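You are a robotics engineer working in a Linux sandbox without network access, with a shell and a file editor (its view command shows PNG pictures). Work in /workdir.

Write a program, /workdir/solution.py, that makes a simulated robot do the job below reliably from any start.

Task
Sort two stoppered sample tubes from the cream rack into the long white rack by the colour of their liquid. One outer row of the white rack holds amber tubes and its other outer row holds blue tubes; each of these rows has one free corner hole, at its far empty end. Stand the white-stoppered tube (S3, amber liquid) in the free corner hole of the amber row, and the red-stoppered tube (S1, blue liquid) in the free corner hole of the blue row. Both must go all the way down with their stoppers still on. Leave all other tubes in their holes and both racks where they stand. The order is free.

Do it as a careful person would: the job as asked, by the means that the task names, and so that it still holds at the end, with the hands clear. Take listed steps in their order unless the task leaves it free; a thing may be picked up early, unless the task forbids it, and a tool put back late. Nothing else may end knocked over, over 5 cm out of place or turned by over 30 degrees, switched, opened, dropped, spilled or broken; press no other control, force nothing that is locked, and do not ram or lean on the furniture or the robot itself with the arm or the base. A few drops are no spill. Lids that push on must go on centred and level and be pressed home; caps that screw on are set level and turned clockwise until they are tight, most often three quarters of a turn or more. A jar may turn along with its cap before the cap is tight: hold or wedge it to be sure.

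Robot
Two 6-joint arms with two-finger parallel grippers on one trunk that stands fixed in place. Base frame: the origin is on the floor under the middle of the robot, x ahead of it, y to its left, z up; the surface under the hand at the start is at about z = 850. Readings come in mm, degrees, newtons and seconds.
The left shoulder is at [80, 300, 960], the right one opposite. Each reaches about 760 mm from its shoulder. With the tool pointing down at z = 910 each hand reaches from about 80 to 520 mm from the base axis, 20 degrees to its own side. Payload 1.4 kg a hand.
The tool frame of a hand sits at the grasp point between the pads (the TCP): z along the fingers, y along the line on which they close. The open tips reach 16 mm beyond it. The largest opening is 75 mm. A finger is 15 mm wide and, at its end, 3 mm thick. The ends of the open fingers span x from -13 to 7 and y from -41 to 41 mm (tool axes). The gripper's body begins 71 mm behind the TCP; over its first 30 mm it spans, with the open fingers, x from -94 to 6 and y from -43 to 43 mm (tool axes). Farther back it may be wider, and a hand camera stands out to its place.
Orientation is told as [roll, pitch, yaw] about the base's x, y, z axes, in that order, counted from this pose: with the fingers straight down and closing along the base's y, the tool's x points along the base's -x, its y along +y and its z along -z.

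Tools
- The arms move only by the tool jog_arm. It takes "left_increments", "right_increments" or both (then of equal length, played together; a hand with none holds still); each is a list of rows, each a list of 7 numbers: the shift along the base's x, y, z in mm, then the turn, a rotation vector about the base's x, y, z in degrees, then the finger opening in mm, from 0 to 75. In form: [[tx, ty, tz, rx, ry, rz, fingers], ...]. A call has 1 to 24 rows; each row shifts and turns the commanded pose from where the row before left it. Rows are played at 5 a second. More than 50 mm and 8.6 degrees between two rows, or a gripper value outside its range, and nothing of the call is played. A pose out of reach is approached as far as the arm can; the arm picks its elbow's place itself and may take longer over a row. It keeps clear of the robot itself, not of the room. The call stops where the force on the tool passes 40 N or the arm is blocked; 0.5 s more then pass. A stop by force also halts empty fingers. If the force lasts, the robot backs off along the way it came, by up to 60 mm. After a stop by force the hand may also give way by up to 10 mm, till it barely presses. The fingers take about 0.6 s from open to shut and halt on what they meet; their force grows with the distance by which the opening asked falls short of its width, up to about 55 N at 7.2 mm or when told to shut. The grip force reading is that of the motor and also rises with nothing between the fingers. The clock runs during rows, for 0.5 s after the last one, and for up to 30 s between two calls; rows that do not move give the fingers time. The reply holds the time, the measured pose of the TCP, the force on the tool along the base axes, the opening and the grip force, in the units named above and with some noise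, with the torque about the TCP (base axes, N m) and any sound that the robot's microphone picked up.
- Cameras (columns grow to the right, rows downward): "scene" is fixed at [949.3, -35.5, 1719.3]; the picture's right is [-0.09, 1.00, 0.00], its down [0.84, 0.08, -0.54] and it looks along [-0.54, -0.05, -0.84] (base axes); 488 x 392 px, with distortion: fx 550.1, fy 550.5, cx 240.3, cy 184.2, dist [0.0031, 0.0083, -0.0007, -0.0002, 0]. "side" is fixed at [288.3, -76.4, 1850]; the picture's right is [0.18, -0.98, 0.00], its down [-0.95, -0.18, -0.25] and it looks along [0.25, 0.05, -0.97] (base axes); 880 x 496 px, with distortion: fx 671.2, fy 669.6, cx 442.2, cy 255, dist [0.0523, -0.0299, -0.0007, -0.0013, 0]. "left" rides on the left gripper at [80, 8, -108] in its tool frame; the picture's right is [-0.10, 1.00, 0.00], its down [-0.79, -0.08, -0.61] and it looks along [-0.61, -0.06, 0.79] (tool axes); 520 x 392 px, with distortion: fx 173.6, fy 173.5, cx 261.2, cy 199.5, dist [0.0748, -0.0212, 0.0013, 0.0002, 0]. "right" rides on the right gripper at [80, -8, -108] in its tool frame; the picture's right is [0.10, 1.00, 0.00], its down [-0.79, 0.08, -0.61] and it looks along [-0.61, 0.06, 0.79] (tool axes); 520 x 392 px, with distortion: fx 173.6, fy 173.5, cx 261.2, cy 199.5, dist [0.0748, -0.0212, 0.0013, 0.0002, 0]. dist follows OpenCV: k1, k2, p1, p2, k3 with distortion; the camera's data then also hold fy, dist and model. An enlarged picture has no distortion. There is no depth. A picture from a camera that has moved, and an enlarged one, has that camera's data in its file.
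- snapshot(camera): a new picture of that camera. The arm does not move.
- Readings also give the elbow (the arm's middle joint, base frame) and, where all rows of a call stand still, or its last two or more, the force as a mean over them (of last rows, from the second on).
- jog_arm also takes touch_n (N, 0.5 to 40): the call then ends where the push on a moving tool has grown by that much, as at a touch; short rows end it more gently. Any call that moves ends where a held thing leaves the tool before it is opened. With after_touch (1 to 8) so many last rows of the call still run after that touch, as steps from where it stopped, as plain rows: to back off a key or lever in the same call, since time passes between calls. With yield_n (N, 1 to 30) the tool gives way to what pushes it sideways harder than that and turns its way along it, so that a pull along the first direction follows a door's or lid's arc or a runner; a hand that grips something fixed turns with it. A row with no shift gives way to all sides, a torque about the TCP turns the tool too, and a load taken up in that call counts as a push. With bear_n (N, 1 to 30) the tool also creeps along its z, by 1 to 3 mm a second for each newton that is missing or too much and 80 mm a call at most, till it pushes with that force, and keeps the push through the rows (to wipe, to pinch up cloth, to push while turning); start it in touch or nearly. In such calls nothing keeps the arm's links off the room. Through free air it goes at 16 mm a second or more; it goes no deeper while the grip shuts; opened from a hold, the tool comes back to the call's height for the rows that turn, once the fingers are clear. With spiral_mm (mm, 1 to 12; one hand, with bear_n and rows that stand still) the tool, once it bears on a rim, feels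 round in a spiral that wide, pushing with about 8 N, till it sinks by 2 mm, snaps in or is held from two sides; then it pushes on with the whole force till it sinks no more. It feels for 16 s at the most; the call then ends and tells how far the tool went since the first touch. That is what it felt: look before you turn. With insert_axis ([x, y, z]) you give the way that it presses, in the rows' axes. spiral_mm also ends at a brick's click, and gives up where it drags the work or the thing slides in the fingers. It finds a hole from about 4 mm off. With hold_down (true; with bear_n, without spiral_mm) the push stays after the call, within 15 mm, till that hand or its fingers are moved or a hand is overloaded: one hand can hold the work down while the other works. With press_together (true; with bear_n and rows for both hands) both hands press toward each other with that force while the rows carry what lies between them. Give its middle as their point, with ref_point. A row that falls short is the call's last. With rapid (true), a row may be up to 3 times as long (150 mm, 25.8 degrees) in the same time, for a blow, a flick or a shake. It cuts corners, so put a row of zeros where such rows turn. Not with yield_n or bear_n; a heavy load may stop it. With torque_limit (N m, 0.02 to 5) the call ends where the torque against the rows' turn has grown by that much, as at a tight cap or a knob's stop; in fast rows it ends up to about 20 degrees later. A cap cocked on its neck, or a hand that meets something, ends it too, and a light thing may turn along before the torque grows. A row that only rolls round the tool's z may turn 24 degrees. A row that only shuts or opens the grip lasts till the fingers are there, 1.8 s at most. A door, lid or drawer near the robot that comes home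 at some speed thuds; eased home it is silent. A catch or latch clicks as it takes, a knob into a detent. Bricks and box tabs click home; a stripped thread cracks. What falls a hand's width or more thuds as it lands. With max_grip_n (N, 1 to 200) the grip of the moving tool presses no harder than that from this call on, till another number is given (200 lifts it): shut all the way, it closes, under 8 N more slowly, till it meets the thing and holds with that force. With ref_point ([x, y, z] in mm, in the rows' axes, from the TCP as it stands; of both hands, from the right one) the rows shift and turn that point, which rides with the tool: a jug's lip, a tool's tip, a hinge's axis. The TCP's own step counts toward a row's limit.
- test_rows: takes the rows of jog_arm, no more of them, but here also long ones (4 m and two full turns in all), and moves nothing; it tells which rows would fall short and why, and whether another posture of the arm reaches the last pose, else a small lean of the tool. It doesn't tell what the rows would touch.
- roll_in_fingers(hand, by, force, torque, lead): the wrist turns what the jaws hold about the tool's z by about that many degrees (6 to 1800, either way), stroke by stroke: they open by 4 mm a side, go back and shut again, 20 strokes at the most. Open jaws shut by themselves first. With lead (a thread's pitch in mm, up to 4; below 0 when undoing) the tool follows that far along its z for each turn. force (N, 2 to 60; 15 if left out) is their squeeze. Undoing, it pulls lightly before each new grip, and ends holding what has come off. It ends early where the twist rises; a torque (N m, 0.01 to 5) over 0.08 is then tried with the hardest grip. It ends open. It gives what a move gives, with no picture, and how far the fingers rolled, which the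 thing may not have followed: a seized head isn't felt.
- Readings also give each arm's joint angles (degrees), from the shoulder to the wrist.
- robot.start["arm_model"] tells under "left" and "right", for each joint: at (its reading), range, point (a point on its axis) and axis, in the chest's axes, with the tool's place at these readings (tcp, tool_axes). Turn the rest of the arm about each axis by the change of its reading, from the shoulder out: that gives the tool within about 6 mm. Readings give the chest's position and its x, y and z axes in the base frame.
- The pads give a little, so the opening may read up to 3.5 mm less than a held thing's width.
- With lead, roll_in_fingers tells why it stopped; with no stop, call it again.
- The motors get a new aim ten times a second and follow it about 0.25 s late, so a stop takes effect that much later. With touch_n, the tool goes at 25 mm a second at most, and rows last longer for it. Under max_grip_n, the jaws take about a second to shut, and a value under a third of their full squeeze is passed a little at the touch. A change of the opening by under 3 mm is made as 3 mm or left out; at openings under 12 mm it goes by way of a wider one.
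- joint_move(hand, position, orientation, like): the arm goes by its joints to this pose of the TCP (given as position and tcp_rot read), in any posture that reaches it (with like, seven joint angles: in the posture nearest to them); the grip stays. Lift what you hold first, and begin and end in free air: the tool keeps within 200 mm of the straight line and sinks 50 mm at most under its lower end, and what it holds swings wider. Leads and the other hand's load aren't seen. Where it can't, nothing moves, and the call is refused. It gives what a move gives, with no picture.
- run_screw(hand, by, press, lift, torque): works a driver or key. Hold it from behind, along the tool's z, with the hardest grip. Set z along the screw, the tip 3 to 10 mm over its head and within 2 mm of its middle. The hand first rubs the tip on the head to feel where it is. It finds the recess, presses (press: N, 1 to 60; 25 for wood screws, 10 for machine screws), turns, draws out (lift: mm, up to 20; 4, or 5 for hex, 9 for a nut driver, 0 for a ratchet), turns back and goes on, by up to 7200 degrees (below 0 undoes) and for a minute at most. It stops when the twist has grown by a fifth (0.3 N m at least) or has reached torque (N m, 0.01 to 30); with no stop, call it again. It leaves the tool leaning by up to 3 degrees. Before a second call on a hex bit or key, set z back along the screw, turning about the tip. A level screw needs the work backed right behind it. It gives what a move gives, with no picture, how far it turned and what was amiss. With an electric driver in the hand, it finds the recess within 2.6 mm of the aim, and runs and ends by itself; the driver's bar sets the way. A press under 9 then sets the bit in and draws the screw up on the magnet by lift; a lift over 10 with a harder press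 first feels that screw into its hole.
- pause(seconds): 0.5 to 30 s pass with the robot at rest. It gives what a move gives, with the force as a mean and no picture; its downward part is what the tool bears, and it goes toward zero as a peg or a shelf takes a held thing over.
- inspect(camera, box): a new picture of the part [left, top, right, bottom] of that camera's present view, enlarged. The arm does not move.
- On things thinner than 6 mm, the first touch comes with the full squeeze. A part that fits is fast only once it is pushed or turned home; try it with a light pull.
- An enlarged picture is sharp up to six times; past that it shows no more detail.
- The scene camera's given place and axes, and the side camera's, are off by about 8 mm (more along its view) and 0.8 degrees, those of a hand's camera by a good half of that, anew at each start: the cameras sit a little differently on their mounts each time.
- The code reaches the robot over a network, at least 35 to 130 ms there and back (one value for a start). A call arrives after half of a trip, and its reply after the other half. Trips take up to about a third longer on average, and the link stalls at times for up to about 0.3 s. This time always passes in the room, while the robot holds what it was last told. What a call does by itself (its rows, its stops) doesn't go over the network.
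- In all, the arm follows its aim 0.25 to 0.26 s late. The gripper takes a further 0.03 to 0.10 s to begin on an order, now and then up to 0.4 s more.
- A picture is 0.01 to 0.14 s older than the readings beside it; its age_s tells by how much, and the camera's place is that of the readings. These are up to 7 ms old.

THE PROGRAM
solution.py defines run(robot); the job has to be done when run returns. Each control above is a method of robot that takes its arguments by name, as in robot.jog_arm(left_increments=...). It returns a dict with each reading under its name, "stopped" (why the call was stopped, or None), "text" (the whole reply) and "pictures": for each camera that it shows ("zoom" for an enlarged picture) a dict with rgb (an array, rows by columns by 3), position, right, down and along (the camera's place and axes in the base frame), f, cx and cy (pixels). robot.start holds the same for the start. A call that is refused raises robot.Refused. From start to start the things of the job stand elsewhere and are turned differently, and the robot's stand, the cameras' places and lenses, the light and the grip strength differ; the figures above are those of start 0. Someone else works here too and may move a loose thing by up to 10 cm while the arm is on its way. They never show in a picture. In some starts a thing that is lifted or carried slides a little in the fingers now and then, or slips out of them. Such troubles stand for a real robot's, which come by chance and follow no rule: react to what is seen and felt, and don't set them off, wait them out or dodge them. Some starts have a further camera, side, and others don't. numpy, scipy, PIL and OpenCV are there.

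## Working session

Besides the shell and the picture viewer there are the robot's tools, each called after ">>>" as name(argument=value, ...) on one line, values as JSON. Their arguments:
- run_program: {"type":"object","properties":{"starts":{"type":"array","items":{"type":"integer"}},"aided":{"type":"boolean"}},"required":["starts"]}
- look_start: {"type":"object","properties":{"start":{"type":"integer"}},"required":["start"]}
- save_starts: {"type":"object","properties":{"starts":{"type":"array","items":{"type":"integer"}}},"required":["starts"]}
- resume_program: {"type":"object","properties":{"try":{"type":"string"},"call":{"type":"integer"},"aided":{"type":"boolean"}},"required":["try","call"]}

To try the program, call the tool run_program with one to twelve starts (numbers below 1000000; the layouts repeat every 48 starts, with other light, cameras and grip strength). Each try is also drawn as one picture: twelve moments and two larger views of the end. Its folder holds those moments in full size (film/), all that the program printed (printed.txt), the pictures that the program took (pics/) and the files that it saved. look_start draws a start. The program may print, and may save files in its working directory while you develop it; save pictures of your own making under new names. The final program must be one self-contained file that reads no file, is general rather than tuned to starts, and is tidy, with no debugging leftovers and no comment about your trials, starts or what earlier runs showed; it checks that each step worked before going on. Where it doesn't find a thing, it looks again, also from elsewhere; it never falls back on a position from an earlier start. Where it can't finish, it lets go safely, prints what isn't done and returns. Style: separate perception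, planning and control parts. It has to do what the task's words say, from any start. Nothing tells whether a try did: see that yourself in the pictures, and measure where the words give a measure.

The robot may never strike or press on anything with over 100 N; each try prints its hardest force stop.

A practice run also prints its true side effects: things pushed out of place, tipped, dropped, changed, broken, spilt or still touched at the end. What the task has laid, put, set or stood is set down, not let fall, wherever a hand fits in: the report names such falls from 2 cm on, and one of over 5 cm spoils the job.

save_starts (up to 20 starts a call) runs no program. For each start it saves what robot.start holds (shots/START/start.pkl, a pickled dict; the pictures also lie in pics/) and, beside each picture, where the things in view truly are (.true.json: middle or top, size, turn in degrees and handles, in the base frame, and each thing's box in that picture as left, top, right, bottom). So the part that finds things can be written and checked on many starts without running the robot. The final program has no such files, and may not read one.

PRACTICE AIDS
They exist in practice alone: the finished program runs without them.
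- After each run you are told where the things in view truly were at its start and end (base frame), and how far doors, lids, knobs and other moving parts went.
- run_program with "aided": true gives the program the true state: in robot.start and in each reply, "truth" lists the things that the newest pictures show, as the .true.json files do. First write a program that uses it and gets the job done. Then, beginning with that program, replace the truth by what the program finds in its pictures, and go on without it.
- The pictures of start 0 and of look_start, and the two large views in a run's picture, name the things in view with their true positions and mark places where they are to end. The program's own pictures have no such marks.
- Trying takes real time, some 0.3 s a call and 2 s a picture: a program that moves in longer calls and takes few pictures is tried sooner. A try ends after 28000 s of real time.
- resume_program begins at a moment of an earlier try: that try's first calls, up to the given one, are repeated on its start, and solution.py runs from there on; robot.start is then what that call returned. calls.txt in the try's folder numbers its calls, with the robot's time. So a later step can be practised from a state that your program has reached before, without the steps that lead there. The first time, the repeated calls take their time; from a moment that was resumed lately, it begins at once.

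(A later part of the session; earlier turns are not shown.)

>>> run_program(starts=[0,2,4,7,9,12,13,17,26,29,30,36])

```text
start 0: the program ran to its end; ended at 120 s after 112 calls; force stops 0; side effects: spilled 23 ml or g; something was spilt; picture: runs/021_start0/film.png
truly, at the start (base frame, mm): sample tube middle [487.0, 111.0, 905.0], turned -90.0 degrees; white rack back row hole 15 top [697.0, -249.0, 887.0], turned -90.0 degrees; sample tube middle [487.0, 163.0, 905.0], turned -90.0 degrees; white rack front row hole 1 top [631.0, -37.0, 887.0], turned -90.0 degrees; tube stopper middle [487.0, 163.0, 957.0], turned -90.0 degrees; glass test tube middle [512.0, 136.0, 905.0], turned -90.0 degrees; tube stopper middle [487.0, 111.0, 957.0], turned -90.0 degrees; cream tube rack middle [500.0, 97.0, 881.0], turned -90.0 degrees; glass test tube middle [512.0, 85.0, 905.0], turned -90.0 degrees; glass test tube middle [633.0, -249.0, 937.0], turned -90.0 degrees; glass test tube middle [633.0, -234.0, 937.0], turned -90.0 degrees; glass test tube middle [633.0, -219.0, 937.0], turned -90.0 degrees; glass test tube middle [633.0, -204.0, 937.0], turned -90.0 degrees; glass test tube middle [632.0, -188.0, 937.0], turned -90.0 degrees; glass test tube middle [632.0, -173.0, 937.0], turned -90.0 degrees; glass test tube middle [632.0, -158.0, 937.0], turned -90.0 degrees
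truly, at the end (base frame, mm): sample tube middle [486.0, 109.0, 905.0], turned -89.0 degrees; white rack back row hole 15 top [697.0, -249.0, 887.0], turned -90.0 degrees; sample tube middle [631.0, -37.0, 937.0], turned -87.0 degrees; white rack front row hole 1 top [631.0, -37.0, 887.0], turned -90.0 degrees; tube stopper middle [631.0, -36.0, 989.0], turned -87.0 degrees; glass test tube middle [633.0, -157.0, 937.0], turned -72.0 degrees; glass test tube middle [632.0, -171.0, 939.0], turned -108.0 degrees; glass test tube middle [632.0, -187.0, 938.0], turned -72.0 degrees; glass test tube middle [696.0, -65.0, 937.0], turned -72.0 degrees; glass test tube middle [697.0, -79.0, 937.0], turned -144.0 degrees; glass test tube middle [696.0, -52.0, 938.0], turned -72.0 degrees; glass test tube middle [696.0, -93.0, 937.0], turned -108.0 degrees; glass test tube middle [696.0, -112.0, 937.0], turned -64.0 degrees; glass test tube middle [632.0, -202.0, 938.0], turned -72.0 degrees; glass test tube middle [697.0, -34.0, 937.0], turned -16.0 degrees; glass test tube middle [696.0, -132.0, 937.0], turned -54.0 degrees
truly, parts that move: vortex mixer speed dial turns from 0 (shut) to 140 (open) degrees: 0 at the start, 0 to 0 on the way, 0 at the end; vortex mixer mode dial turns from 0 (shut) to 100 (open) degrees: 50 at the start, 50 to 50 on the way, 50 at the end; vortex mixer cup slides from 0 (shut) to 3 (open) mm: -0 at the start, -0 to -0 on the way, -0 at the end
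    if len(BAD)>1: raise SystemError('blow-up?')
                   ^^^^^^^^^^^^^^^^^^^^^^^^^^^^^
SystemError: blow-up?

start 2: the program ran to its end; ended at 95 s after 101 calls; force stops 0; side effects: spilled 21 ml or g; sample is still touched; something was spilt; picture: runs/021_start2/film.png
truly, at the start (base frame, mm): sample tube middle [437.0, 247.0, 905.0], turned -90.0 degrees; white rack back row hole 15 top [647.0, -114.0, 887.0], turned -90.0 degrees; sample tube middle [437.0, 299.0, 905.0], turned -90.0 degrees; white rack front row hole 1 top [581.0, 98.0, 887.0], turned -90.0 degrees; tube stopper middle [437.0, 299.0, 957.0], turned -90.0 degrees; tube stopper middle [437.0, 247.0, 957.0], turned -90.0 degrees; glass test tube middle [462.0, 272.0, 905.0], turned -90.0 degrees; cream tube rack middle [450.0, 233.0, 881.0], turned -90.0 degrees; glass test tube middle [462.0, 221.0, 905.0], turned -90.0 degrees; blank tube middle [437.0, 169.0, 905.0], turned -90.0 degrees; glass test tube middle [583.0, -114.0, 937.0], turned -90.0 degrees; glass test tube middle [583.0, -99.0, 937.0], turned -90.0 degrees; glass test tube middle [583.0, -84.0, 937.0], turned -90.0 degrees; glass test tube middle [583.0, -69.0, 937.0], turned -90.0 degrees; glass test tube middle [582.0, -53.0, 937.0], turned -90.0 degrees; glass test tube middle [582.0, -38.0, 937.0], turned -90.0 degrees
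truly, at the end (base frame, mm): sample tube middle [436.0, 246.0, 905.0], turned -89.0 degrees; white rack back row hole 15 top [647.0, -114.0, 887.0], turned -90.0 degrees; sample tube middle [580.0, 99.0, 978.0], turned -91.0 degrees; white rack front row hole 1 top [581.0, 98.0, 887.0], turned -90.0 degrees; tube stopper middle [580.0, 99.0, 1030.0], turned -91.0 degrees; glass test tube middle [646.0, 86.0, 937.0], turned -73.0 degrees; glass test tube middle [645.0, 103.0, 935.0], turned -89.0 degrees; glass test tube middle [645.0, 71.0, 937.0], turned -89.0 degrees; glass test tube middle [646.0, 56.0, 938.0], turned -72.0 degrees; glass test tube middle [646.0, 40.0, 937.0], turned -90.0 degrees; glass test tube middle [645.0, 23.0, 937.0], turned -107.0 degrees; glass test tube middle [582.0, -21.0, 937.0], turned -108.0 degrees; glass test tube middle [647.0, 5.0, 938.0], turned -111.0 degrees; glass test tube middle [646.0, -8.0, 937.0], turned -75.0 degrees; glass test tube middle [581.0, -37.0, 937.0], turned -143.0 degrees; white test tube rack middle [614.0, 1.0, 908.0], turned -90.0 degrees
truly, parts that move: vortex mixer speed dial turns from 0 (shut) to 140 (open) degrees: 0 at the start, 0 to 0 on the way, 0 at the end; vortex mixer mode dial turns from 0 (shut) to 100 (open) degrees: 50 at the start, 50 to 50 on the way, 50 at the end; vortex mixer cup slides from 0 (shut) to 3 (open) mm: -0 at the start, -0 to -0 on the way, -0 at the end; controller power switch turns from -9 (shut) to 9 (open) degrees: -9 at the start, -9 to -9 on the way, -9 at the end
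    if len(BAD)>1: raise SystemError('blow-up?')
                   ^^^^^^^^^^^^^^^^^^^^^^^^^^^^^
SystemError: blow-up?

start 4: the program ran to its end; ended at 209 s after 207 calls; force stops 0; side effects: none; picture: runs/021_start4/film.png
truly, at the start (base frame, mm): sample tube middle [437.0, 77.0, 905.0], turned -90.0 degrees; white rack back row hole 15 top [647.0, -283.0, 887.0], turned -90.0 degrees; sample tube middle [437.0, 129.0, 905.0], turned -90.0 degrees; white rack front row hole 1 top [581.0, -71.0, 887.0], turned -90.0 degrees; tube stopper middle [437.0, 129.0, 957.0], turned -90.0 degrees; glass test tube middle [583.0, -283.0, 937.0], turned -90.0 degrees; glass test tube middle [583.0, -268.0, 937.0], turned -90.0 degrees; glass test tube middle [583.0, -253.0, 937.0], turned -90.0 degrees; glass test tube middle [583.0, -238.0, 937.0], turned -90.0 degrees; glass test tube middle [582.0, -222.0, 937.0], turned -90.0 degrees; glass test tube middle [462.0, 102.0, 905.0], turned -90.0 degrees; glass test tube middle [582.0, -207.0, 937.0], turned -90.0 degrees; glass test tube middle [582.0, -192.0, 937.0], turned -90.0 degrees; tube stopper middle [437.0, 77.0, 957.0], turned -90.0 degrees; cream tube rack middle [450.0, 63.0, 881.0], turned -90.0 degrees; white test tube rack middle [614.0, -168.0, 908.0], turned -90.0 degrees
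truly, at the end (base frame, mm): sample tube middle [581.0, -71.0, 937.0], turned -102.0 degrees; white rack back row hole 15 top [647.0, -283.0, 887.0], turned -90.0 degrees; sample tube middle [647.0, -284.0, 937.0], turned -102.0 degrees; white rack front row hole 1 top [581.0, -71.0, 887.0], turned -90.0 degrees; tube stopper middle [648.0, -285.0, 989.0], turned -102.0 degrees; glass test tube middle [583.0, -283.0, 937.0], turned -90.0 degrees; glass test tube middle [583.0, -268.0, 937.0], turned -90.0 degrees; glass test tube middle [583.0, -253.0, 937.0], turned -90.0 degrees; glass test tube middle [583.0, -238.0, 937.0], turned -90.0 degrees; glass test tube middle [583.0, -222.0, 937.0], turned -90.0 degrees; glass test tube middle [582.0, -207.0, 937.0], turned -90.0 degrees; glass test tube middle [582.0, -192.0, 937.0], turned -90.0 degrees; vortex mixer speed dial middle [578.0, 648.0, 883.0], turned to 0.0 degrees (shut 0.0, open 140.0); controller power switch middle [637.0, -544.0, 913.0], turned to -9.0 degrees (shut -9.0, open 9.0); glass test tube middle [647.0, -176.0, 937.0], turned -90.0 degrees; vortex mixer mode dial middle [578.0, 703.0, 883.0], turned to 50.0 degrees (shut 0.0, open 100.0)
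truly, parts that move: vortex mixer speed dial turns from 0 (shut) to 140 (open) degrees: 0 at the start, 0 to 0 on the way, 0 at the end; controller power switch turns from -9 (shut) to 9 (open) degrees: -9 at the start, -9 to -9 on the way, -9 at the end; vortex mixer cup slides from 0 (shut) to 3 (open) mm: -0 at the start, -0 to -0 on the way, -0 at the end; vortex mixer mode dial turns from 0 (shut) to 100 (open) degrees: 50 at the start, 50 to 50 on the way, 50 at the end

start 7: the program ran to its end; ended at 100 s after 99 calls; force stops 0; side effects: spilled 42 ml or g; sample is still touched; something was spilt; picture: runs/021_start7/film.png
truly, at the start (base frame, mm): sample tube middle [437.0, 405.0, 905.0], turned -90.0 degrees; white rack back row hole 15 top [647.0, 45.0, 887.0], turned -90.0 degrees; sample tube middle [437.0, 457.0, 905.0], turned -90.0 degrees; white rack front row hole 1 top [581.0, 257.0, 887.0], turned -90.0 degrees; tube stopper middle [437.0, 457.0, 957.0], turned -90.0 degrees; glass test tube middle [462.0, 430.0, 905.0], turned -90.0 degrees; tube stopper middle [437.0, 405.0, 957.0], turned -90.0 degrees; cream tube rack middle [450.0, 391.0, 881.0], turned -90.0 degrees; controller power switch middle [637.0, -544.0, 913.0], turned to -9.0 degrees (shut -9.0, open 9.0); glass test tube middle [462.0, 379.0, 905.0], turned -90.0 degrees; blank tube middle [437.0, 327.0, 905.0], turned -90.0 degrees; vortex mixer speed dial middle [578.0, 648.0, 883.0], turned to 0.0 degrees (shut 0.0, open 140.0); controller test button middle [635.0, -609.0, 909.0], slid to -0.0 (shut 0.0, open 2.0); vortex mixer mode dial middle [578.0, 703.0, 883.0], turned to 50.0 degrees (shut 0.0, open 100.0); glass test tube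 middle [583.0, 45.0, 937.0], turned -90.0 degrees; glass test tube middle [583.0, 60.0, 937.0], turned -90.0 degrees
truly, at the end (base frame, mm): sample tube middle [436.0, 404.0, 905.0], turned -89.0 degrees; white rack back row hole 15 top [646.0, 45.0, 887.0], turned -89.0 degrees; sample tube middle [578.0, 257.0, 986.0], turned -117.0 degrees; white rack front row hole 1 top [578.0, 257.0, 887.0], turned -89.0 degrees; tube stopper middle [579.0, 257.0, 1038.0], turned -117.0 degrees; glass test tube middle [643.0, 259.0, 937.0], turned -70.0 degrees; glass test tube middle [643.0, 246.0, 938.0], turned -107.0 degrees; glass test tube middle [642.0, 231.0, 937.0], turned -89.0 degrees; glass test tube middle [644.0, 215.0, 937.0], turned -107.0 degrees; glass test tube middle [644.0, 197.0, 937.0], turned -115.0 degrees; glass test tube middle [645.0, 178.0, 937.0], turned -108.0 degrees; glass test tube middle [643.0, 171.0, 941.0], turned -108.0 degrees; glass test tube middle [581.0, 138.0, 938.0], turned -89.0 degrees; glass test tube middle [644.0, 150.0, 937.0], turned -108.0 degrees; glass test tube middle [580.0, 120.0, 937.0], turned -51.0 degrees; white test tube rack middle [612.0, 160.0, 908.0], turned -89.0 degrees
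truly, parts that move: controller power switch turns from -9 (shut) to 9 (open) degrees: -9 at the start, -9 to -9 on the way, -9 at the end; vortex mixer speed dial turns from 0 (shut) to 140 (open) degrees: 0 at the start, 0 to 0 on the way, 0 at the end; controller test button slides from 0 (shut) to 2 (open) mm: -0 at the start, -0 to -0 on the way, -0 at the end; vortex mixer mode dial turns from 0 (shut) to 100 (open) degrees: 50 at the start, 50 to 50 on the way, 50 at the end; vortex mixer cup slides from 0 (shut) to 3 (open) mm: -0 at the start, -0 to -0 on the way, -0 at the end; colorimeter power switch turns from -9 (shut) to 9 (open) degrees: -9 at the start, -9 to -9 on the way, -9 at the end
    if len(BAD)>1: raise SystemError('blow-up?')
                   ^^^^^^^^^^^^^^^^^^^^^^^^^^^^^
SystemError: blow-up?

start 9: the program ran to its end; ended at 104 s after 105 calls; force stops 0; side effects: spilled 42 ml or g; sample is still touched; something was spilt; picture: runs/021_start9/film.png
truly, at the start (base frame, mm): sample tube middle [383.0, 154.0, 905.0], turned -90.0 degrees; white rack back row hole 15 top [592.0, -206.0, 887.0], turned -90.0 degrees; sample tube middle [383.0, 206.0, 905.0], turned -90.0 degrees; white rack front row hole 1 top [526.0, 6.0, 887.0], turned -90.0 degrees; tube stopper middle [383.0, 206.0, 957.0], turned -90.0 degrees; glass test tube middle [408.0, 179.0, 905.0], turned -90.0 degrees; cream tube rack middle [396.0, 140.0, 881.0], turned -90.0 degrees; tube stopper middle [383.0, 154.0, 957.0], turned -90.0 degrees; glass test tube middle [528.0, -206.0, 937.0], turned -90.0 degrees; glass test tube middle [408.0, 128.0, 905.0], turned -90.0 degrees; glass test tube middle [528.0, -191.0, 937.0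], turned -90.0 degrees; glass test tube middle [528.0, -176.0, 937.0], turned -90.0 degrees; glass test tube middle [528.0, -161.0, 937.0], turned -90.0 degrees; glass test tube middle [527.0, -145.0, 937.0], turned -90.0 degrees; glass test tube middle [527.0, -130.0, 937.0], turned -90.0 degrees; blank tube middle [383.0, 76.0, 905.0], turned -90.0 degrees
truly, at the end (base frame, mm): sample tube middle [381.0, 154.0, 905.0], turned -89.0 degrees; white rack back row hole 15 top [592.0, -205.0, 887.0], turned -90.0 degrees; sample tube middle [526.0, 7.0, 962.0], turned -129.0 degrees; white rack front row hole 1 top [526.0, 8.0, 887.0], turned -90.0 degrees; tube stopper middle [525.0, 7.0, 1014.0], turned -129.0 degrees; glass test tube middle [590.0, 8.0, 937.0], turned -75.0 degrees; glass test tube middle [592.0, 0.0, 938.0], turned -108.0 degrees; glass test tube middle [590.0, -28.0, 937.0], turned -72.0 degrees; glass test tube middle [591.0, -40.0, 937.0], turned -108.0 degrees; glass test tube middle [592.0, -50.0, 937.0], turned -74.0 degrees; glass test tube middle [592.0, -68.0, 937.0], turned -107.0 degrees; glass test tube middle [592.0, -85.0, 937.0], turned -90.0 degrees; glass test tube middle [527.0, -113.0, 937.0], turned -110.0 degrees; glass test tube middle [591.0, -100.0, 938.0], turned -108.0 degrees; white test tube rack middle [559.0, -90.0, 908.0], turned -90.0 degrees; glass test tube middle [527.0, -131.0, 938.0], turned -108.0 degrees
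truly, parts that move: vortex mixer speed dial turns from 0 (shut) to 140 (open) degrees: 0 at the start, 0 to 0 on the way, 0 at the end; vortex mixer mode dial turns from 0 (shut) to 100 (open) degrees: 50 at the start, 50 to 50 on the way, 50 at the end; vortex mixer cup slides from 0 (shut) to 3 (open) mm: -0 at the start, -0 to -0 on the way, -0 at the end
    if len(BAD)>1: raise SystemError('blow-up?')
                   ^^^^^^^^^^^^^^^^^^^^^^^^^^^^^
SystemError: blow-up?

start 12: the program ran to its end; ended at 111 s after 105 calls; force stops 0; side effects: spilled 32 ml or g; sample is still touched; something was spilt; picture: runs/021_start12/film.png
truly, at the start (base frame, mm): sample tube middle [487.0, 251.0, 905.0], turned -90.0 degrees; white rack back row hole 15 top [697.0, -109.0, 887.0], turned -90.0 degrees; sample tube middle [487.0, 303.0, 905.0], turned -90.0 degrees; white rack front row hole 1 top [631.0, 103.0, 887.0], turned -90.0 degrees; tube stopper middle [487.0, 303.0, 957.0], turned -90.0 degrees; tube stopper middle [487.0, 251.0, 957.0], turned -90.0 degrees; cream tube rack middle [500.0, 237.0, 881.0], turned -90.0 degrees; glass test tube middle [512.0, 276.0, 905.0], turned -90.0 degrees; glass test tube middle [512.0, 225.0, 905.0], turned -90.0 degrees; blank tube middle [487.0, 173.0, 905.0], turned -90.0 degrees; glass test tube middle [633.0, -109.0, 937.0], turned -90.0 degrees; glass test tube middle [633.0, -94.0, 937.0], turned -90.0 degrees; glass test tube middle [633.0, -79.0, 937.0], turned -90.0 degrees; glass test tube middle [633.0, -64.0, 937.0], turned -90.0 degrees; glass test tube middle [632.0, -48.0, 937.0], turned -90.0 degrees; glass test tube middle [632.0, -33.0, 937.0], turned -90.0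 degrees
truly, at the end (base frame, mm): sample tube middle [484.0, 250.0, 905.0], turned -89.0 degrees; white rack back row hole 15 top [696.0, -109.0, 887.0], turned -89.0 degrees; sample tube middle [629.0, 104.0, 973.0], turned -101.0 degrees; white rack front row hole 1 top [629.0, 103.0, 887.0], turned -89.0 degrees; tube stopper middle [629.0, 104.0, 1025.0], turned -101.0 degrees; glass test tube middle [694.0, 104.0, 937.0], turned -73.0 degrees; glass test tube middle [694.0, 86.0, 937.0], turned -90.0 degrees; glass test tube middle [694.0, 71.0, 937.0], turned -71.0 degrees; glass test tube middle [696.0, 60.0, 938.0], turned -107.0 degrees; glass test tube middle [694.0, 46.0, 938.0], turned -71.0 degrees; glass test tube middle [695.0, 31.0, 938.0], turned -71.0 degrees; glass test tube middle [695.0, 13.0, 937.0], turned -33.0 degrees; glass test tube middle [631.0, -17.0, 938.0], turned -73.0 degrees; glass test tube middle [630.0, -29.0, 938.0], turned -107.0 degrees; glass test tube middle [696.0, -4.0, 937.0], turned -71.0 degrees; white test tube rack middle [663.0, 6.0, 908.0], turned -89.0 degrees
truly, parts that move: vortex mixer speed dial turns from 0 (shut) to 140 (open) degrees: 0 at the start, 0 to 0 on the way, 0 at the end; vortex mixer mode dial turns from 0 (shut) to 100 (open) degrees: 50 at the start, 50 to 50 on the way, 50 at the end; vortex mixer cup slides from 0 (shut) to 3 (open) mm: -0 at the start, -0 to -0 on the way, -0 at the end; controller power switch turns from -9 (shut) to 9 (open) degrees: -9 at the start, -9 to -9 on the way, -9 at the end; colorimeter power switch turns from -9 (shut) to 9 (open) degrees: -9 at the start, -9 to -9 on the way, -9 at the end
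    if len(BAD)>1: raise SystemError('blow-up?')
                   ^^^^^^^^^^^^^^^^^^^^^^^^^^^^^
SystemError: blow-up?

start 13: the program ran to its end; ended at 215 s after 210 calls; force stops 0; side effects: none; picture: runs/021_start13/film.png
truly, at the start (base frame, mm): sample tube middle [366.0, 204.0, 905.0], turned -90.0 degrees; white rack back row hole 15 top [575.0, -156.0, 887.0], turned -90.0 degrees; sample tube middle [366.0, 256.0, 905.0], turned -90.0 degrees; white rack front row hole 1 top [509.0, 56.0, 887.0], turned -90.0 degrees; glass test tube middle [391.0, 229.0, 905.0], turned -90.0 degrees; tube stopper middle [366.0, 256.0, 957.0], turned -90.0 degrees; glass test tube middle [391.0, 178.0, 905.0], turned -90.0 degrees; cream tube rack middle [379.0, 190.0, 881.0], turned -90.0 degrees; tube stopper middle [366.0, 204.0, 957.0], turned -90.0 degrees; glass test tube middle [511.0, -156.0, 937.0], turned -90.0 degrees; glass test tube middle [511.0, -141.0, 937.0], turned -90.0 degrees; glass test tube middle [511.0, -126.0, 937.0], turned -90.0 degrees; blank tube middle [366.0, 126.0, 905.0], turned -90.0 degrees; glass test tube middle [511.0, -111.0, 937.0], turned -90.0 degrees; glass test tube middle [510.0, -95.0, 937.0], turned -90.0 degrees; glass test tube middle [510.0, -80.0, 937.0], turned -90.0 degrees
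truly, at the end (base frame, mm): sample tube middle [575.0, -156.0, 937.0], turned -125.0 degrees; white rack back row hole 15 top [575.0, -156.0, 887.0], turned -90.0 degrees; sample tube middle [509.0, 56.0, 937.0], turned -92.0 degrees; white rack front row hole 1 top [509.0, 56.0, 887.0], turned -90.0 degrees; tube stopper middle [577.0, -156.0, 989.0], turned -125.0 degrees; vortex mixer speed dial middle [578.0, 598.0, 883.0], turned to 0.0 degrees (shut 0.0, open 140.0); vortex mixer mode dial middle [578.0, 653.0, 883.0], turned to 50.0 degrees (shut 0.0, open 100.0); glass test tube middle [511.0, -156.0, 937.0], turned -90.0 degrees; glass test tube middle [511.0, -141.0, 937.0], turned -90.0 degrees; glass test tube middle [511.0, -126.0, 937.0], turned -90.0 degrees; glass test tube middle [511.0, -111.0, 937.0], turned -90.0 degrees; vortex mixer cup middle [677.0, 625.0, 951.0], slid to -0.0 (shut 0.0, open 3.0); glass test tube middle [510.0, -95.0, 937.0], turned -90.0 degrees; controller power switch middle [637.0, -594.0, 913.0], turned to -9.0 degrees (shut -9.0, open 9.0); vortex mixer middle [665.0, 625.0, 893.0], turned -90.0 degrees; colorimeter power switch middle [579.0, 780.0, 881.0], turned to -9.0 degrees (shut -9.0, open 9.0)
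truly, parts that move: vortex mixer speed dial turns from 0 (shut) to 140 (open) degrees: 0 at the start, 0 to 0 on the way, 0 at the end; vortex mixer mode dial turns from 0 (shut) to 100 (open) degrees: 50 at the start, 50 to 50 on the way, 50 at the end; vortex mixer cup slides from 0 (shut) to 3 (open) mm: -0 at the start, -0 to -0 on the way, -0 at the end; controller power switch turns from -9 (shut) to 9 (open) degrees: -9 at the start, -9 to -9 on the way, -9 at the end; colorimeter power switch turns from -9 (shut) to 9 (open) degrees: -9 at the start, -9 to -9 on the way, -9 at the end

start 17: the program ran to its end; ended at 385 s after 394 calls; force stops 0; side effects: spilled 39 ml or g; sample is still touched; something was spilt; picture: runs/021_start17/film.png
truly, at the start (base frame, mm): sample tube middle [504.0, 104.0, 905.0], turned -90.0 degrees; white rack back row hole 15 top [714.0, -256.0, 887.0], turned -90.0 degrees; sample tube middle [504.0, 156.0, 905.0], turned -90.0 degrees; white rack front row hole 1 top [648.0, -44.0, 887.0], turned -90.0 degrees; tube stopper middle [504.0, 156.0, 957.0], turned -90.0 degrees; glass test tube middle [529.0, 129.0, 905.0], turned -90.0 degrees; tube stopper middle [504.0, 104.0, 957.0], turned -90.0 degrees; cream tube rack middle [517.0, 90.0, 881.0], turned -90.0 degrees; glass test tube middle [529.0, 78.0, 905.0], turned -90.0 degrees; glass test tube middle [650.0, -256.0, 937.0], turned -90.0 degrees; vortex mixer speed dial middle [578.0, 498.0, 883.0], turned to 0.0 degrees (shut 0.0, open 140.0); glass test tube middle [650.0, -241.0, 937.0], turned -90.0 degrees; glass test tube middle [650.0, -226.0, 937.0], turned -90.0 degrees; glass test tube middle [650.0, -211.0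, 937.0], turned -90.0 degrees; glass test tube middle [649.0, -195.0, 937.0], turned -90.0 degrees; glass test tube middle [649.0, -180.0, 937.0], turned -90.0 degrees
truly, at the end (base frame, mm): sample tube middle [713.0, -257.0, 989.0], turned -119.0 degrees; white rack back row hole 15 top [714.0, -256.0, 887.0], turned -90.0 degrees; sample tube middle [648.0, -44.0, 937.0], turned -83.0 degrees; white rack front row hole 1 top [648.0, -43.0, 887.0], turned -90.0 degrees; tube stopper middle [714.0, -257.0, 1041.0], turned -119.0 degrees; glass test tube middle [649.0, -254.0, 938.0], turned -72.0 degrees; glass test tube middle [649.0, -241.0, 938.0], turned -70.0 degrees; glass test tube middle [648.0, -228.0, 938.0], turned -72.0 degrees; glass test tube middle [648.0, -213.0, 937.0], turned -72.0 degrees; glass test tube middle [648.0, -193.0, 937.0], turned -91.0 degrees; glass test tube middle [649.0, -183.0, 939.0], turned -90.0 degrees; glass test tube middle [713.0, -153.0, 937.0], turned -72.0 degrees; glass test tube middle [649.0, -165.0, 937.0], turned -85.0 degrees; glass test tube middle [712.0, -136.0, 938.0], turned -110.0 degrees; glass test tube middle [714.0, -122.0, 937.0], turned -90.0 degrees; white test tube rack middle [681.0, -141.0, 908.0], turned -90.0 degrees
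truly, parts that move: vortex mixer speed dial turns from 0 (shut) to 140 (open) degrees: 0 at the start, 0 to 0 on the way, 0 at the end; vortex mixer cup slides from 0 (shut) to 3 (open) mm: -0 at the start, -0 to -0 on the way, -0 at the end; vortex mixer mode dial turns from 0 (shut) to 100 (open) degrees: 50 at the start, 50 to 50 on the way, 50 at the end; colorimeter filter dial turns from 0 (shut) to 110 (open) degrees: 0 at the start, 0 to 0 on the way, 0 at the end
the tube sticks in its hole
    if len(BAD)>1: raise SystemError('blow-up?')
                   ^^^^^^^^^^^^^^^^^^^^^^^^^^^^^
SystemError: blow-up?

start 26: the program ran to its end; ended at 97 s after 91 calls; force stops 0; side effects: spilled 41 ml or g; sample is still touched; something was spilt; picture: runs/021_start26/film.png
truly, at the start (base frame, mm): sample tube middle [437.0, 437.0, 905.0], turned -90.0 degrees; white rack back row hole 15 top [647.0, 77.0, 887.0], turned -90.0 degrees; sample tube middle [437.0, 489.0, 905.0], turned -90.0 degrees; white rack front row hole 1 top [581.0, 289.0, 887.0], turned -90.0 degrees; tube stopper middle [437.0, 489.0, 957.0], turned -90.0 degrees; glass test tube middle [462.0, 462.0, 905.0], turned -90.0 degrees; tube stopper middle [437.0, 437.0, 957.0], turned -90.0 degrees; cream tube rack middle [450.0, 423.0, 881.0], turned -90.0 degrees; glass test tube middle [462.0, 411.0, 905.0], turned -90.0 degrees; controller power switch middle [637.0, -544.0, 913.0], turned to -9.0 degrees (shut -9.0, open 9.0); blank tube middle [437.0, 359.0, 905.0], turned -90.0 degrees; vortex mixer speed dial middle [578.0, 648.0, 883.0], turned to 0.0 degrees (shut 0.0, open 140.0); controller test button middle [635.0, -609.0, 909.0], slid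 to -0.0 (shut 0.0, open 2.0); vortex mixer mode dial middle [578.0, 703.0, 883.0], turned to 50.0 degrees (shut 0.0, open 100.0); glass test tube middle [583.0, 77.0, 937.0], turned -90.0 degrees; controller reset button middle [633.0, -654.0, 909.0], slid to -0.0 (shut 0.0, open 2.0)
truly, at the end (base frame, mm): sample tube middle [435.0, 436.0, 905.0], turned -89.0 degrees; white rack back row hole 15 top [647.0, 76.0, 887.0], turned -90.0 degrees; sample tube middle [580.0, 289.0, 978.0], turned -109.0 degrees; white rack front row hole 1 top [580.0, 289.0, 887.0], turned -90.0 degrees; tube stopper middle [580.0, 289.0, 1030.0], turned -109.0 degrees; glass test tube middle [645.0, 274.0, 939.0], turned -71.0 degrees; glass test tube middle [645.0, 287.0, 937.0], turned -72.0 degrees; glass test tube middle [646.0, 260.0, 937.0], turned -108.0 degrees; glass test tube middle [644.0, 251.0, 937.0], turned -108.0 degrees; glass test tube middle [646.0, 230.0, 937.0], turned -90.0 degrees; glass test tube middle [646.0, 214.0, 937.0], turned -22.0 degrees; glass test tube middle [646.0, 197.0, 939.0], turned -54.0 degrees; glass test tube middle [582.0, 169.0, 937.0], turned -90.0 degrees; glass test tube middle [646.0, 185.0, 938.0], turned -70.0 degrees; glass test tube middle [582.0, 152.0, 938.0], turned -108.0 degrees; white test tube rack middle [613.0, 192.0, 908.0], turned -90.0 degrees
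truly, parts that move: controller power switch turns from -9 (shut) to 9 (open) degrees: -9 at the start, -9 to -9 on the way, -9 at the end; vortex mixer speed dial turns from 0 (shut) to 140 (open) degrees: 0 at the start, 0 to 0 on the way, 0 at the end; controller test button slides from 0 (shut) to 2 (open) mm: -0 at the start, -0 to -0 on the way, -0 at the end; vortex mixer mode dial turns from 0 (shut) to 100 (open) degrees: 50 at the start, 50 to 50 on the way, 50 at the end; controller reset button slides from 0 (shut) to 2 (open) mm: -0 at the start, -0 to -0 on the way, -0 at the end; vortex mixer cup slides from 0 (shut) to 3 (open) mm: -0 at the start, -0 to -0 on the way, -0 at the end
    if len(BAD)>1: raise SystemError('blow-up?')
                   ^^^^^^^^^^^^^^^^^^^^^^^^^^^^^
SystemError: blow-up?

start 29: the program ran to its end; ended at 75 s after 76 calls; force stops 0; side effects: sample is still touched; picture: runs/021_start29/film.png
truly, at the start (base frame, mm): sample tube middle [530.0, 204.0, 905.0], turned -90.0 degrees; white rack back row hole 15 top [739.0, -156.0, 887.0], turned -90.0 degrees; sample tube middle [530.0, 256.0, 905.0], turned -90.0 degrees; white rack front row hole 1 top [673.0, 56.0, 887.0], turned -90.0 degrees; tube stopper middle [530.0, 256.0, 957.0], turned -90.0 degrees; glass test tube middle [555.0, 229.0, 905.0], turned -90.0 degrees; tube stopper middle [530.0, 204.0, 957.0], turned -90.0 degrees; cream tube rack middle [543.0, 190.0, 881.0], turned -90.0 degrees; glass test tube middle [555.0, 178.0, 905.0], turned -90.0 degrees; blank tube middle [530.0, 126.0, 905.0], turned -90.0 degrees; glass test tube middle [675.0, -156.0, 937.0], turned -90.0 degrees; glass test tube middle [675.0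, -141.0, 937.0], turned -90.0 degrees; glass test tube middle [675.0, -126.0, 937.0], turned -90.0 degrees; glass test tube middle [675.0, -111.0, 937.0], turned -90.0 degrees; glass test tube middle [674.0, -95.0, 937.0], turned -90.0 degrees; vortex mixer speed dial middle [578.0, 598.0, 883.0], turned to 0.0 degrees (shut 0.0, open 140.0)
truly, at the end (base frame, mm): sample tube middle [527.0, 205.0, 905.0], turned -89.0 degrees; white rack back row hole 15 top [739.0, -156.0, 887.0], turned -90.0 degrees; sample tube middle [391.0, 564.0, 1070.0], turned -35.0 degrees; tube stopper middle [399.0, 574.0, 1121.0], turned -35.0 degrees; vortex mixer speed dial middle [578.0, 598.0, 883.0], turned to 0.0 degrees (shut 0.0, open 140.0); vortex mixer mode dial middle [578.0, 653.0, 883.0], turned to 50.0 degrees (shut 0.0, open 100.0); controller power switch middle [637.0, -594.0, 913.0], turned to -9.0 degrees (shut -9.0, open 9.0); vortex mixer cup middle [677.0, 625.0, 951.0], slid to -0.0 (shut 0.0, open 3.0); glass test tube middle [675.0, -156.0, 937.0], turned -90.0 degrees; glass test tube middle [675.0, -141.0, 937.0], turned -90.0 degrees; vortex mixer middle [665.0, 625.0, 893.0], turned -90.0 degrees; glass test tube middle [675.0, -126.0, 937.0], turned -90.0 degrees; colorimeter filter dial middle [614.0, 784.0, 921.0], turned to 0.0 degrees (shut 0.0, open 110.0); glass test tube middle [675.0, -111.0, 937.0], turned -90.0 degrees; controller test button middle [635.0, -659.0, 909.0], slid to -0.0 (shut 0.0, open 2.0); glass test tube middle [674.0, -95.0, 937.0], turned -90.0 degrees
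truly, parts that move: vortex mixer speed dial turns from 0 (shut) to 140 (open) degrees: 0 at the start, 0 to 0 on the way, 0 at the end; vortex mixer cup slides from 0 (shut) to 3 (open) mm: -0 at the start, -0 to -0 on the way, -0 at the end; controller power switch turns from -9 (shut) to 9 (open) degrees: -9 at the start, -9 to -9 on the way, -9 at the end; colorimeter filter dial turns from 0 (shut) to 110 (open) degrees: 0 at the start, 0 to 0 on the way, 0 at the end; vortex mixer mode dial turns from 0 (shut) to 100 (open) degrees: 50 at the start, 50 to 50 on the way, 50 at the end; controller test button slides from 0 (shut) to 2 (open) mm: -0 at the start, -0 to -0 on the way, -0 at the end
the left camera doesn't see the white rack where it should be
the white rack isn't seen
the white rack isn't seen

start 30: the program ran to its end; ended at 93 s after 70 calls; force stops 0; side effects: sample is still touched; picture: runs/021_start30/film.png
truly, at the start (base frame, mm): sample tube middle [437.0, 339.0, 905.0], turned -90.0 degrees; white rack back row hole 15 top [647.0, -21.0, 887.0], turned -90.0 degrees; sample tube middle [437.0, 391.0, 905.0], turned -90.0 degrees; white rack front row hole 1 top [581.0, 191.0, 887.0], turned -90.0 degrees; tube stopper middle [437.0, 391.0, 957.0], turned -90.0 degrees; glass test tube middle [583.0, -21.0, 937.0], turned -90.0 degrees; glass test tube middle [462.0, 364.0, 905.0], turned -90.0 degrees; glass test tube middle [583.0, -6.0, 937.0], turned -90.0 degrees; tube stopper middle [437.0, 339.0, 957.0], turned -90.0 degrees; vortex mixer speed dial middle [578.0, 598.0, 883.0], turned to 0.0 degrees (shut 0.0, open 140.0); vortex mixer mode dial middle [578.0, 653.0, 883.0], turned to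 50.0 degrees (shut 0.0, open 100.0); cream tube rack middle [450.0, 325.0, 881.0], turned -90.0 degrees; glass test tube middle [583.0, 9.0, 937.0], turned -90.0 degrees; glass test tube middle [583.0, 24.0, 937.0], turned -90.0 degrees; glass test tube middle [462.0, 313.0, 905.0], turned -90.0 degrees; controller power switch middle [637.0, -594.0, 913.0], turned to -9.0 degrees (shut -9.0, open 9.0)
truly, at the end (base frame, mm): sample tube middle [434.0, 338.0, 905.0], turned -89.0 degrees; white rack back row hole 15 top [647.0, -21.0, 887.0], turned -90.0 degrees; sample tube middle [389.0, 572.0, 1078.0], turned -65.0 degrees; white rack front row hole 1 top [581.0, 191.0, 887.0], turned -90.0 degrees; tube stopper middle [393.0, 576.0, 1129.0], turned -65.0 degrees; tube stopper middle [434.0, 339.0, 957.0], turned -89.0 degrees; vortex mixer speed dial middle [578.0, 598.0, 883.0], turned to 0.0 degrees (shut 0.0, open 140.0); glass test tube middle [459.0, 364.0, 905.0], turned -89.0 degrees; vortex mixer mode dial middle [578.0, 653.0, 883.0], turned to 50.0 degrees (shut 0.0, open 100.0); glass test tube middle [460.0, 313.0, 905.0], turned -89.0 degrees; vortex mixer cup middle [677.0, 625.0, 951.0], slid to -0.0 (shut 0.0, open 3.0); cream tube rack middle [448.0, 325.0, 881.0], turned -89.0 degrees; controller power switch middle [637.0, -594.0, 913.0], turned to -9.0 degrees (shut -9.0, open 9.0); vortex mixer middle [665.0, 625.0, 893.0], turned -90.0 degrees; colorimeter filter dial middle [614.0, 784.0, 921.0], turned to 0.0 degrees (shut 0.0, open 110.0); blank tube middle [437.0, 260.0, 905.0], turned -89.0 degrees
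truly, parts that move: vortex mixer speed dial turns from 0 (shut) to 140 (open) degrees: 0 at the start, 0 to 0 on the way, 0 at the end; vortex mixer mode dial turns from 0 (shut) to 100 (open) degrees: 50 at the start, 50 to 50 on the way, 50 at the end; controller power switch turns from -9 (shut) to 9 (open) degrees: -9 at the start, -9 to -9 on the way, -9 at the end; vortex mixer cup slides from 0 (shut) to 3 (open) mm: -0 at the start, -0 to -0 on the way, -0 at the end; colorimeter power switch turns from -9 (shut) to 9 (open) degrees: -9 at the start, -9 to -9 on the way, -9 at the end; colorimeter filter dial turns from 0 (shut) to 110 (open) degrees: 0 at the start, 0 to 0 on the way, 0 at the end
the left camera doesn't see the white rack where it should be
the left camera doesn't see the white rack where it should be
the left camera doesn't see the white rack where it should be

start 36: the program ran to its end; ended at 98 s after 93 calls; force stops 0; side effects: spilled 24 ml or g; sample is still touched; something was spilt; picture: runs/021_start36/film.png
truly, at the start (base frame, mm): sample tube middle [437.0, 276.0, 905.0], turned -90.0 degrees; white rack back row hole 15 top [647.0, -84.0, 887.0], turned -90.0 degrees; sample tube middle [437.0, 328.0, 905.0], turned -90.0 degrees; white rack front row hole 1 top [581.0, 128.0, 887.0], turned -90.0 degrees; cream tube rack middle [450.0, 262.0, 881.0], turned -90.0 degrees; tube stopper middle [437.0, 276.0, 957.0], turned -90.0 degrees; tube stopper middle [437.0, 328.0, 957.0], turned -90.0 degrees; glass test tube middle [462.0, 301.0, 905.0], turned -90.0 degrees; glass test tube middle [462.0, 250.0, 905.0], turned -90.0 degrees; blank tube middle [437.0, 198.0, 905.0], turned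 -90.0 degrees; glass test tube middle [583.0, -84.0, 937.0], turned -90.0 degrees; glass test tube middle [583.0, -69.0, 937.0], turned -90.0 degrees; glass test tube middle [583.0, -54.0, 937.0], turned -90.0 degrees; glass test tube middle [583.0, -39.0, 937.0], turned -90.0 degrees; glass test tube middle [582.0, -23.0, 937.0], turned -90.0 degrees; glass test tube middle [582.0, -8.0, 937.0], turned -90.0 degrees
truly, at the end (base frame, mm): sample tube middle [434.0, 276.0, 905.0], turned -89.0 degrees; white rack back row hole 15 top [647.0, -84.0, 887.0], turned -90.0 degrees; sample tube middle [580.0, 128.0, 1001.0], turned -119.0 degrees; white rack front row hole 1 top [580.0, 128.0, 887.0], turned -90.0 degrees; tube stopper middle [581.0, 128.0, 1052.0], turned -119.0 degrees; glass test tube middle [645.0, 128.0, 938.0], turned 1.0 degrees; glass test tube middle [645.0, 115.0, 937.0], turned -71.0 degrees; glass test tube middle [645.0, 100.0, 937.0], turned -108.0 degrees; glass test tube middle [646.0, 85.0, 937.0], turned -90.0 degrees; glass test tube middle [646.0, 67.0, 937.0], turned -57.0 degrees; glass test tube middle [646.0, 48.0, 938.0], turned -90.0 degrees; glass test tube middle [582.0, 8.0, 937.0], turned -108.0 degrees; glass test tube middle [646.0, 35.0, 937.0], turned -108.0 degrees; glass test tube middle [645.0, 22.0, 938.0], turned -81.0 degrees; glass test tube middle [581.0, -7.0, 938.0], turned -71.0 degrees; white test tube rack middle [613.0, 31.0, 908.0], turned -90.0 degrees
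truly, parts that move: vortex mixer speed dial turns from 0 (shut) to 140 (open) degrees: 0 at the start, 0 to 0 on the way, 0 at the end; vortex mixer mode dial turns from 0 (shut) to 100 (open) degrees: 50 at the start, 50 to 50 on the way, 50 at the end; controller power switch turns from -9 (shut) to 9 (open) degrees: -9 at the start, -9 to -9 on the way, -9 at the end; vortex mixer cup slides from 0 (shut) to 3 (open) mm: -0 at the start, -0 to -0 on the way, -0 at the end; controller test button slides from 0 (shut) to 2 (open) mm: -0 at the start, -0 to -0 on the way, -0 at the end
    if len(BAD)>1: raise SystemError('blow-up?')
                   ^^^^^^^^^^^^^^^^^^^^^^^^^^^^^
SystemError: blow-up?
```

```bash
cd /workdir; for s in 2 7 26 36; do echo == $s; sed -n '/>> align/,$p' runs/021_start$s/log.txt | grep -v "^ \|Trace\|Error\|File" | sed 's/ spare.*//' | cut -c1-120 | tail -19; done
```

```text
== 2
[74] l [0.83] tip [0.8 1.2 3.8] lean [-0. -0.1] lead [-0.9 -1.8 -6.] w 11.3
[76] l [0.83] tip [1.3 1. 2.7] lean [-0.1 -0.1] lead [-1.6 -2.3 -5.2] w 11.3
[78] l [0.82] tip [0.6 0.8 0.6] lean [0. 0.1] lead [-1.3 -2. -3.9] w 11.3
[80] l [0.82] tip [0.4 -0.1 -0.5] lean [-0.1 0.2] lead [-1.5 -2.1 -5.6] w 11.3
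[82] l [0.82] tip [0.8 -0.4 -1.9] lean [-0.3 0.3] lead [-1.7 -1.9 -7.2] w 11.3
[84] l [0.83] tip [1.4 -0.7 -2.9] lean [-0.6 0.4] lead [-1.7 -1.6 -8.9] w 11.3
[86] l [0.8] tip [1.9 -0.9 -6.2] lean [-0.7 0.4] lead [-2.2 -1.5 -8.5] w 11.3
[88] l [0.81] tip [1.9 -1. -10.8] lean [-0.7 0.4] lead [-2.8 -1. -9.7] w 11.3
[90] l [0.79] tip [1.8 -0.8 -14.8] lean [-0.6 0.3] lead [-3.6 -0.5 -11.7] w 11.3
[92] l [0.78] tip [1.6 -0.5 -19.3] lean [-0.5 0.2] lead [-4.1 -0.5 -12.3] w 11.3
[94] l [0.77] tip [1.5 -0.3 -21.] lean [-0.3 0.1] lead [-4.7 -0.3 -13.6] w 11.3
[96] l [0.76] tip [1.4 -0.2 -23.7] lean [-0.3 0.1] lead [-5.1 -0.2 -14.] w 11.3
[98] l [0.76] tip [1.4 -0.2 -23.8] lean [-0.3 0.1] lead [-5.7 -0.3 -14.4] w 11.3
[99] SLOW 33.72154712677002
[100] l [0.66] tip [1.4 -0. -24.6] lean [-0.2 0.1] lead [-6. -0.2 -14.1] w 11.3
[101] SLOW 29.305768489837646
[101] ~~~~~~~~^^^^^^^^^^^

[101] real 374
== 7
[76] l [0.91] tip [-0. -1.3 5.2] lean [-0.3 0.2] lead [1.4 0.2 -6.3] w 11.2
[78] l [0.9] tip [-0.1 -1.3 2.3] lean [0.1 0.2] lead [1.2 0.1 -4.1] w 11.2
[80] l [0.89] tip [-0.1 -1.3 2.2] lean [0.1 0.2] lead [1.2 0.7 -4.6] w 11.2
[82] l [0.9] tip [-0.2 -1.1 2.] lean [0.1 0.1] lead [1.2 1.4 -4.8] w 11.2
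[84] l [0.9] tip [0.1 -0.7 0.5] lean [0.2 0.1] lead [1. 1.3 -6.] w 11.2
[86] l [0.89] tip [1. -0.4 -1.5] lean [-0.2 0.2] lead [0.3 1.3 -7.1] w 11.2
[88] l [0.89] tip [1.7 -0.5 -2.4] lean [-0.5 0.2] lead [0. 1.3 -8.9] w 11.2
[90] l [0.89] tip [2.5 -0.5 -4.] lean [-0.8 0.3] lead [-0.5 1.1 -10.6] w 11.2
[92] l [0.87] tip [2.8 -0.3 -9.] lean [-1. 0.3] lead [-1.5 1.4 -11.2] w 11.2
[94] l [0.84] tip [2.9 -0.1 -12.3] lean [-1.1 0.2] lead [-2.2 1.6 -13.3] w 11.2
[96] l [0.85] tip [2.5 0.2 -15.] lean [-0.9 0.1] lead [-3.1 1.6 -16.7] w 11.2
[97] SLOW 41.167771100997925
[98] l [0.69] tip [1. 0.3 -16.6] lean [0.3 -0.] lead [-1.8 1.5 -2.3] w 11.2
[98] << lower False
[98] >> draw_out
[99] SLOW 123.32887196540833
[99] ~~~~~~~~^^^^^^^^^^^

[99] real 476
== 26
[64] l [0.98] tip [0.7 -0.4 15.5] lean [-0.2 0.5] lead [0.2 -0.3 -4.9] w 11.3
[66] l [0.97] tip [0.3 -0.4 12.1] lean [-0. 0.4] lead [0.1 -0.3 -6.7] w 11.3
[68] l [0.96] tip [-0.7 -0.5 5.3] lean [0.3 0.4] lead [0.1 -0.2 -4.] w 11.3
[70]  tube 0.81 0.88 moved tip [0.1 -0. -0.] top [-0.1 0.1 -0.]
[72] l [0.96] tip [-0.3 0.5 4.2] lean [0.2 -0.2] lead [0.1 -0.7 -3.2] w 11.3
[74] l [0.95] tip [0.4 0.4 2.4] lean [-0.2 -0.2] lead [0.2 -0.8 -4.5] w 11.3
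[76] l [0.96] tip [0.5 0.3 1.8] lean [-0.2 -0.2] lead [-0.1 -1.1 -6.8] w 11.3
[78] l [0.94] tip [1.2 0.3 -1.9] lean [-0.2 -0.1] lead [-0.8 -1. -6.] w 11.3
[80] l [0.94] tip [1.5 0.3 -3.2] lean [-0.3 -0.1] lead [-1.6 -0.5 -7.7] w 11.3
[82] l [0.94] tip [2.3 0.2 -5.9] lean [-0.8 -0.1] lead [-2.3 -1. -10.8] w 11.3
[84] l [0.92] tip [2.3 0.2 -9.] lean [-0.8 -0.1] lead [-3.2 -1. -13.5] w 11.3
[86] l [0.93] tip [2. 0.1 -14.3] lean [-0.6 -0.1] lead [-3.7 -1. -14.2] w 11.3
[88] l [0.9] tip [2. 0.1 -17.5] lean [-0.6 -0.1] lead [-4.5 -1. -16.] w 11.3
[89] SLOW 92.14318513870239
[90] l [0.67] tip [1.5 0.2 -22.6] lean [-0.2 0.] lead [-4.8 -1. -15.] w 11.3
[91] SLOW 37.353631258010864
[91] ~~~~~~~~^^^^^^^^^^^

[91] real 456
== 36
[70] l [0.97] tip [0.7 1. 8.2] lean [0.1 -0.3] lead [0.6 -1. -7.1] w 11.2
[72]  tube 0.81 0.78 moved tip [-0.6 0.1 -0.1] top [-0.4 -0. -0.1]
[74] l [0.95] tip [-0.6 1.2 3.1] lean [0.2 -0.2] lead [1.1 -1.3 -5.2] w 11.2
[76] l [0.95] tip [-0.4 1.1 2.8] lean [0.2 -0.2] lead [1.2 -1.8 -5.4] w 11.2
[78] l [0.95] tip [-0.5 1.1 2.7] lean [0.2 -0.2] lead [1.4 -2.3 -5.8] w 11.2
[80] l [0.94] tip [-0.1 -0. 0.8] lean [-0.2 0.1] lead [1.7 -2.1 -4.5] w 11.2
[82] l [0.94] tip [1. -1.1 -0.2] lean [-0.4 0.2] lead [1.2 -1.4 -6.4] w 11.2
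[84] l [0.93] tip [0.6 -1.4 -2.2] lean [-0.3 0.3] lead [1. -0.6 -7.1] w 11.2
[86] l [0.94] tip [0.6 -1.3 -4.5] lean [-0.1 0.2] lead [0.9 -0.3 -8.] w 11.2
[88] l [0.93] tip [1.7 -1.3 -5.1] lean [-0.6 0.4] lead [-0.1 -0.3 -13.2] w 11.2
[90] l [0.93] tip [3.6 -1.8 -5.1] lean [-1.4 0.7] lead [-1.7 -0.3 -18.2] w 11.2
[91] SLOW 101.88111472129822
[92] l [0.78] tip [1.7 -0.3 -4.3] lean [-0.1 0.2] lead [-0.3 0.2 -3.7] w 11.2
[92] << lower False
[92] >> draw_out
[93] SLOW 33.68459963798523
[93] ~~~~~~~~^^^^^^^^^^^

[93] real 436
```

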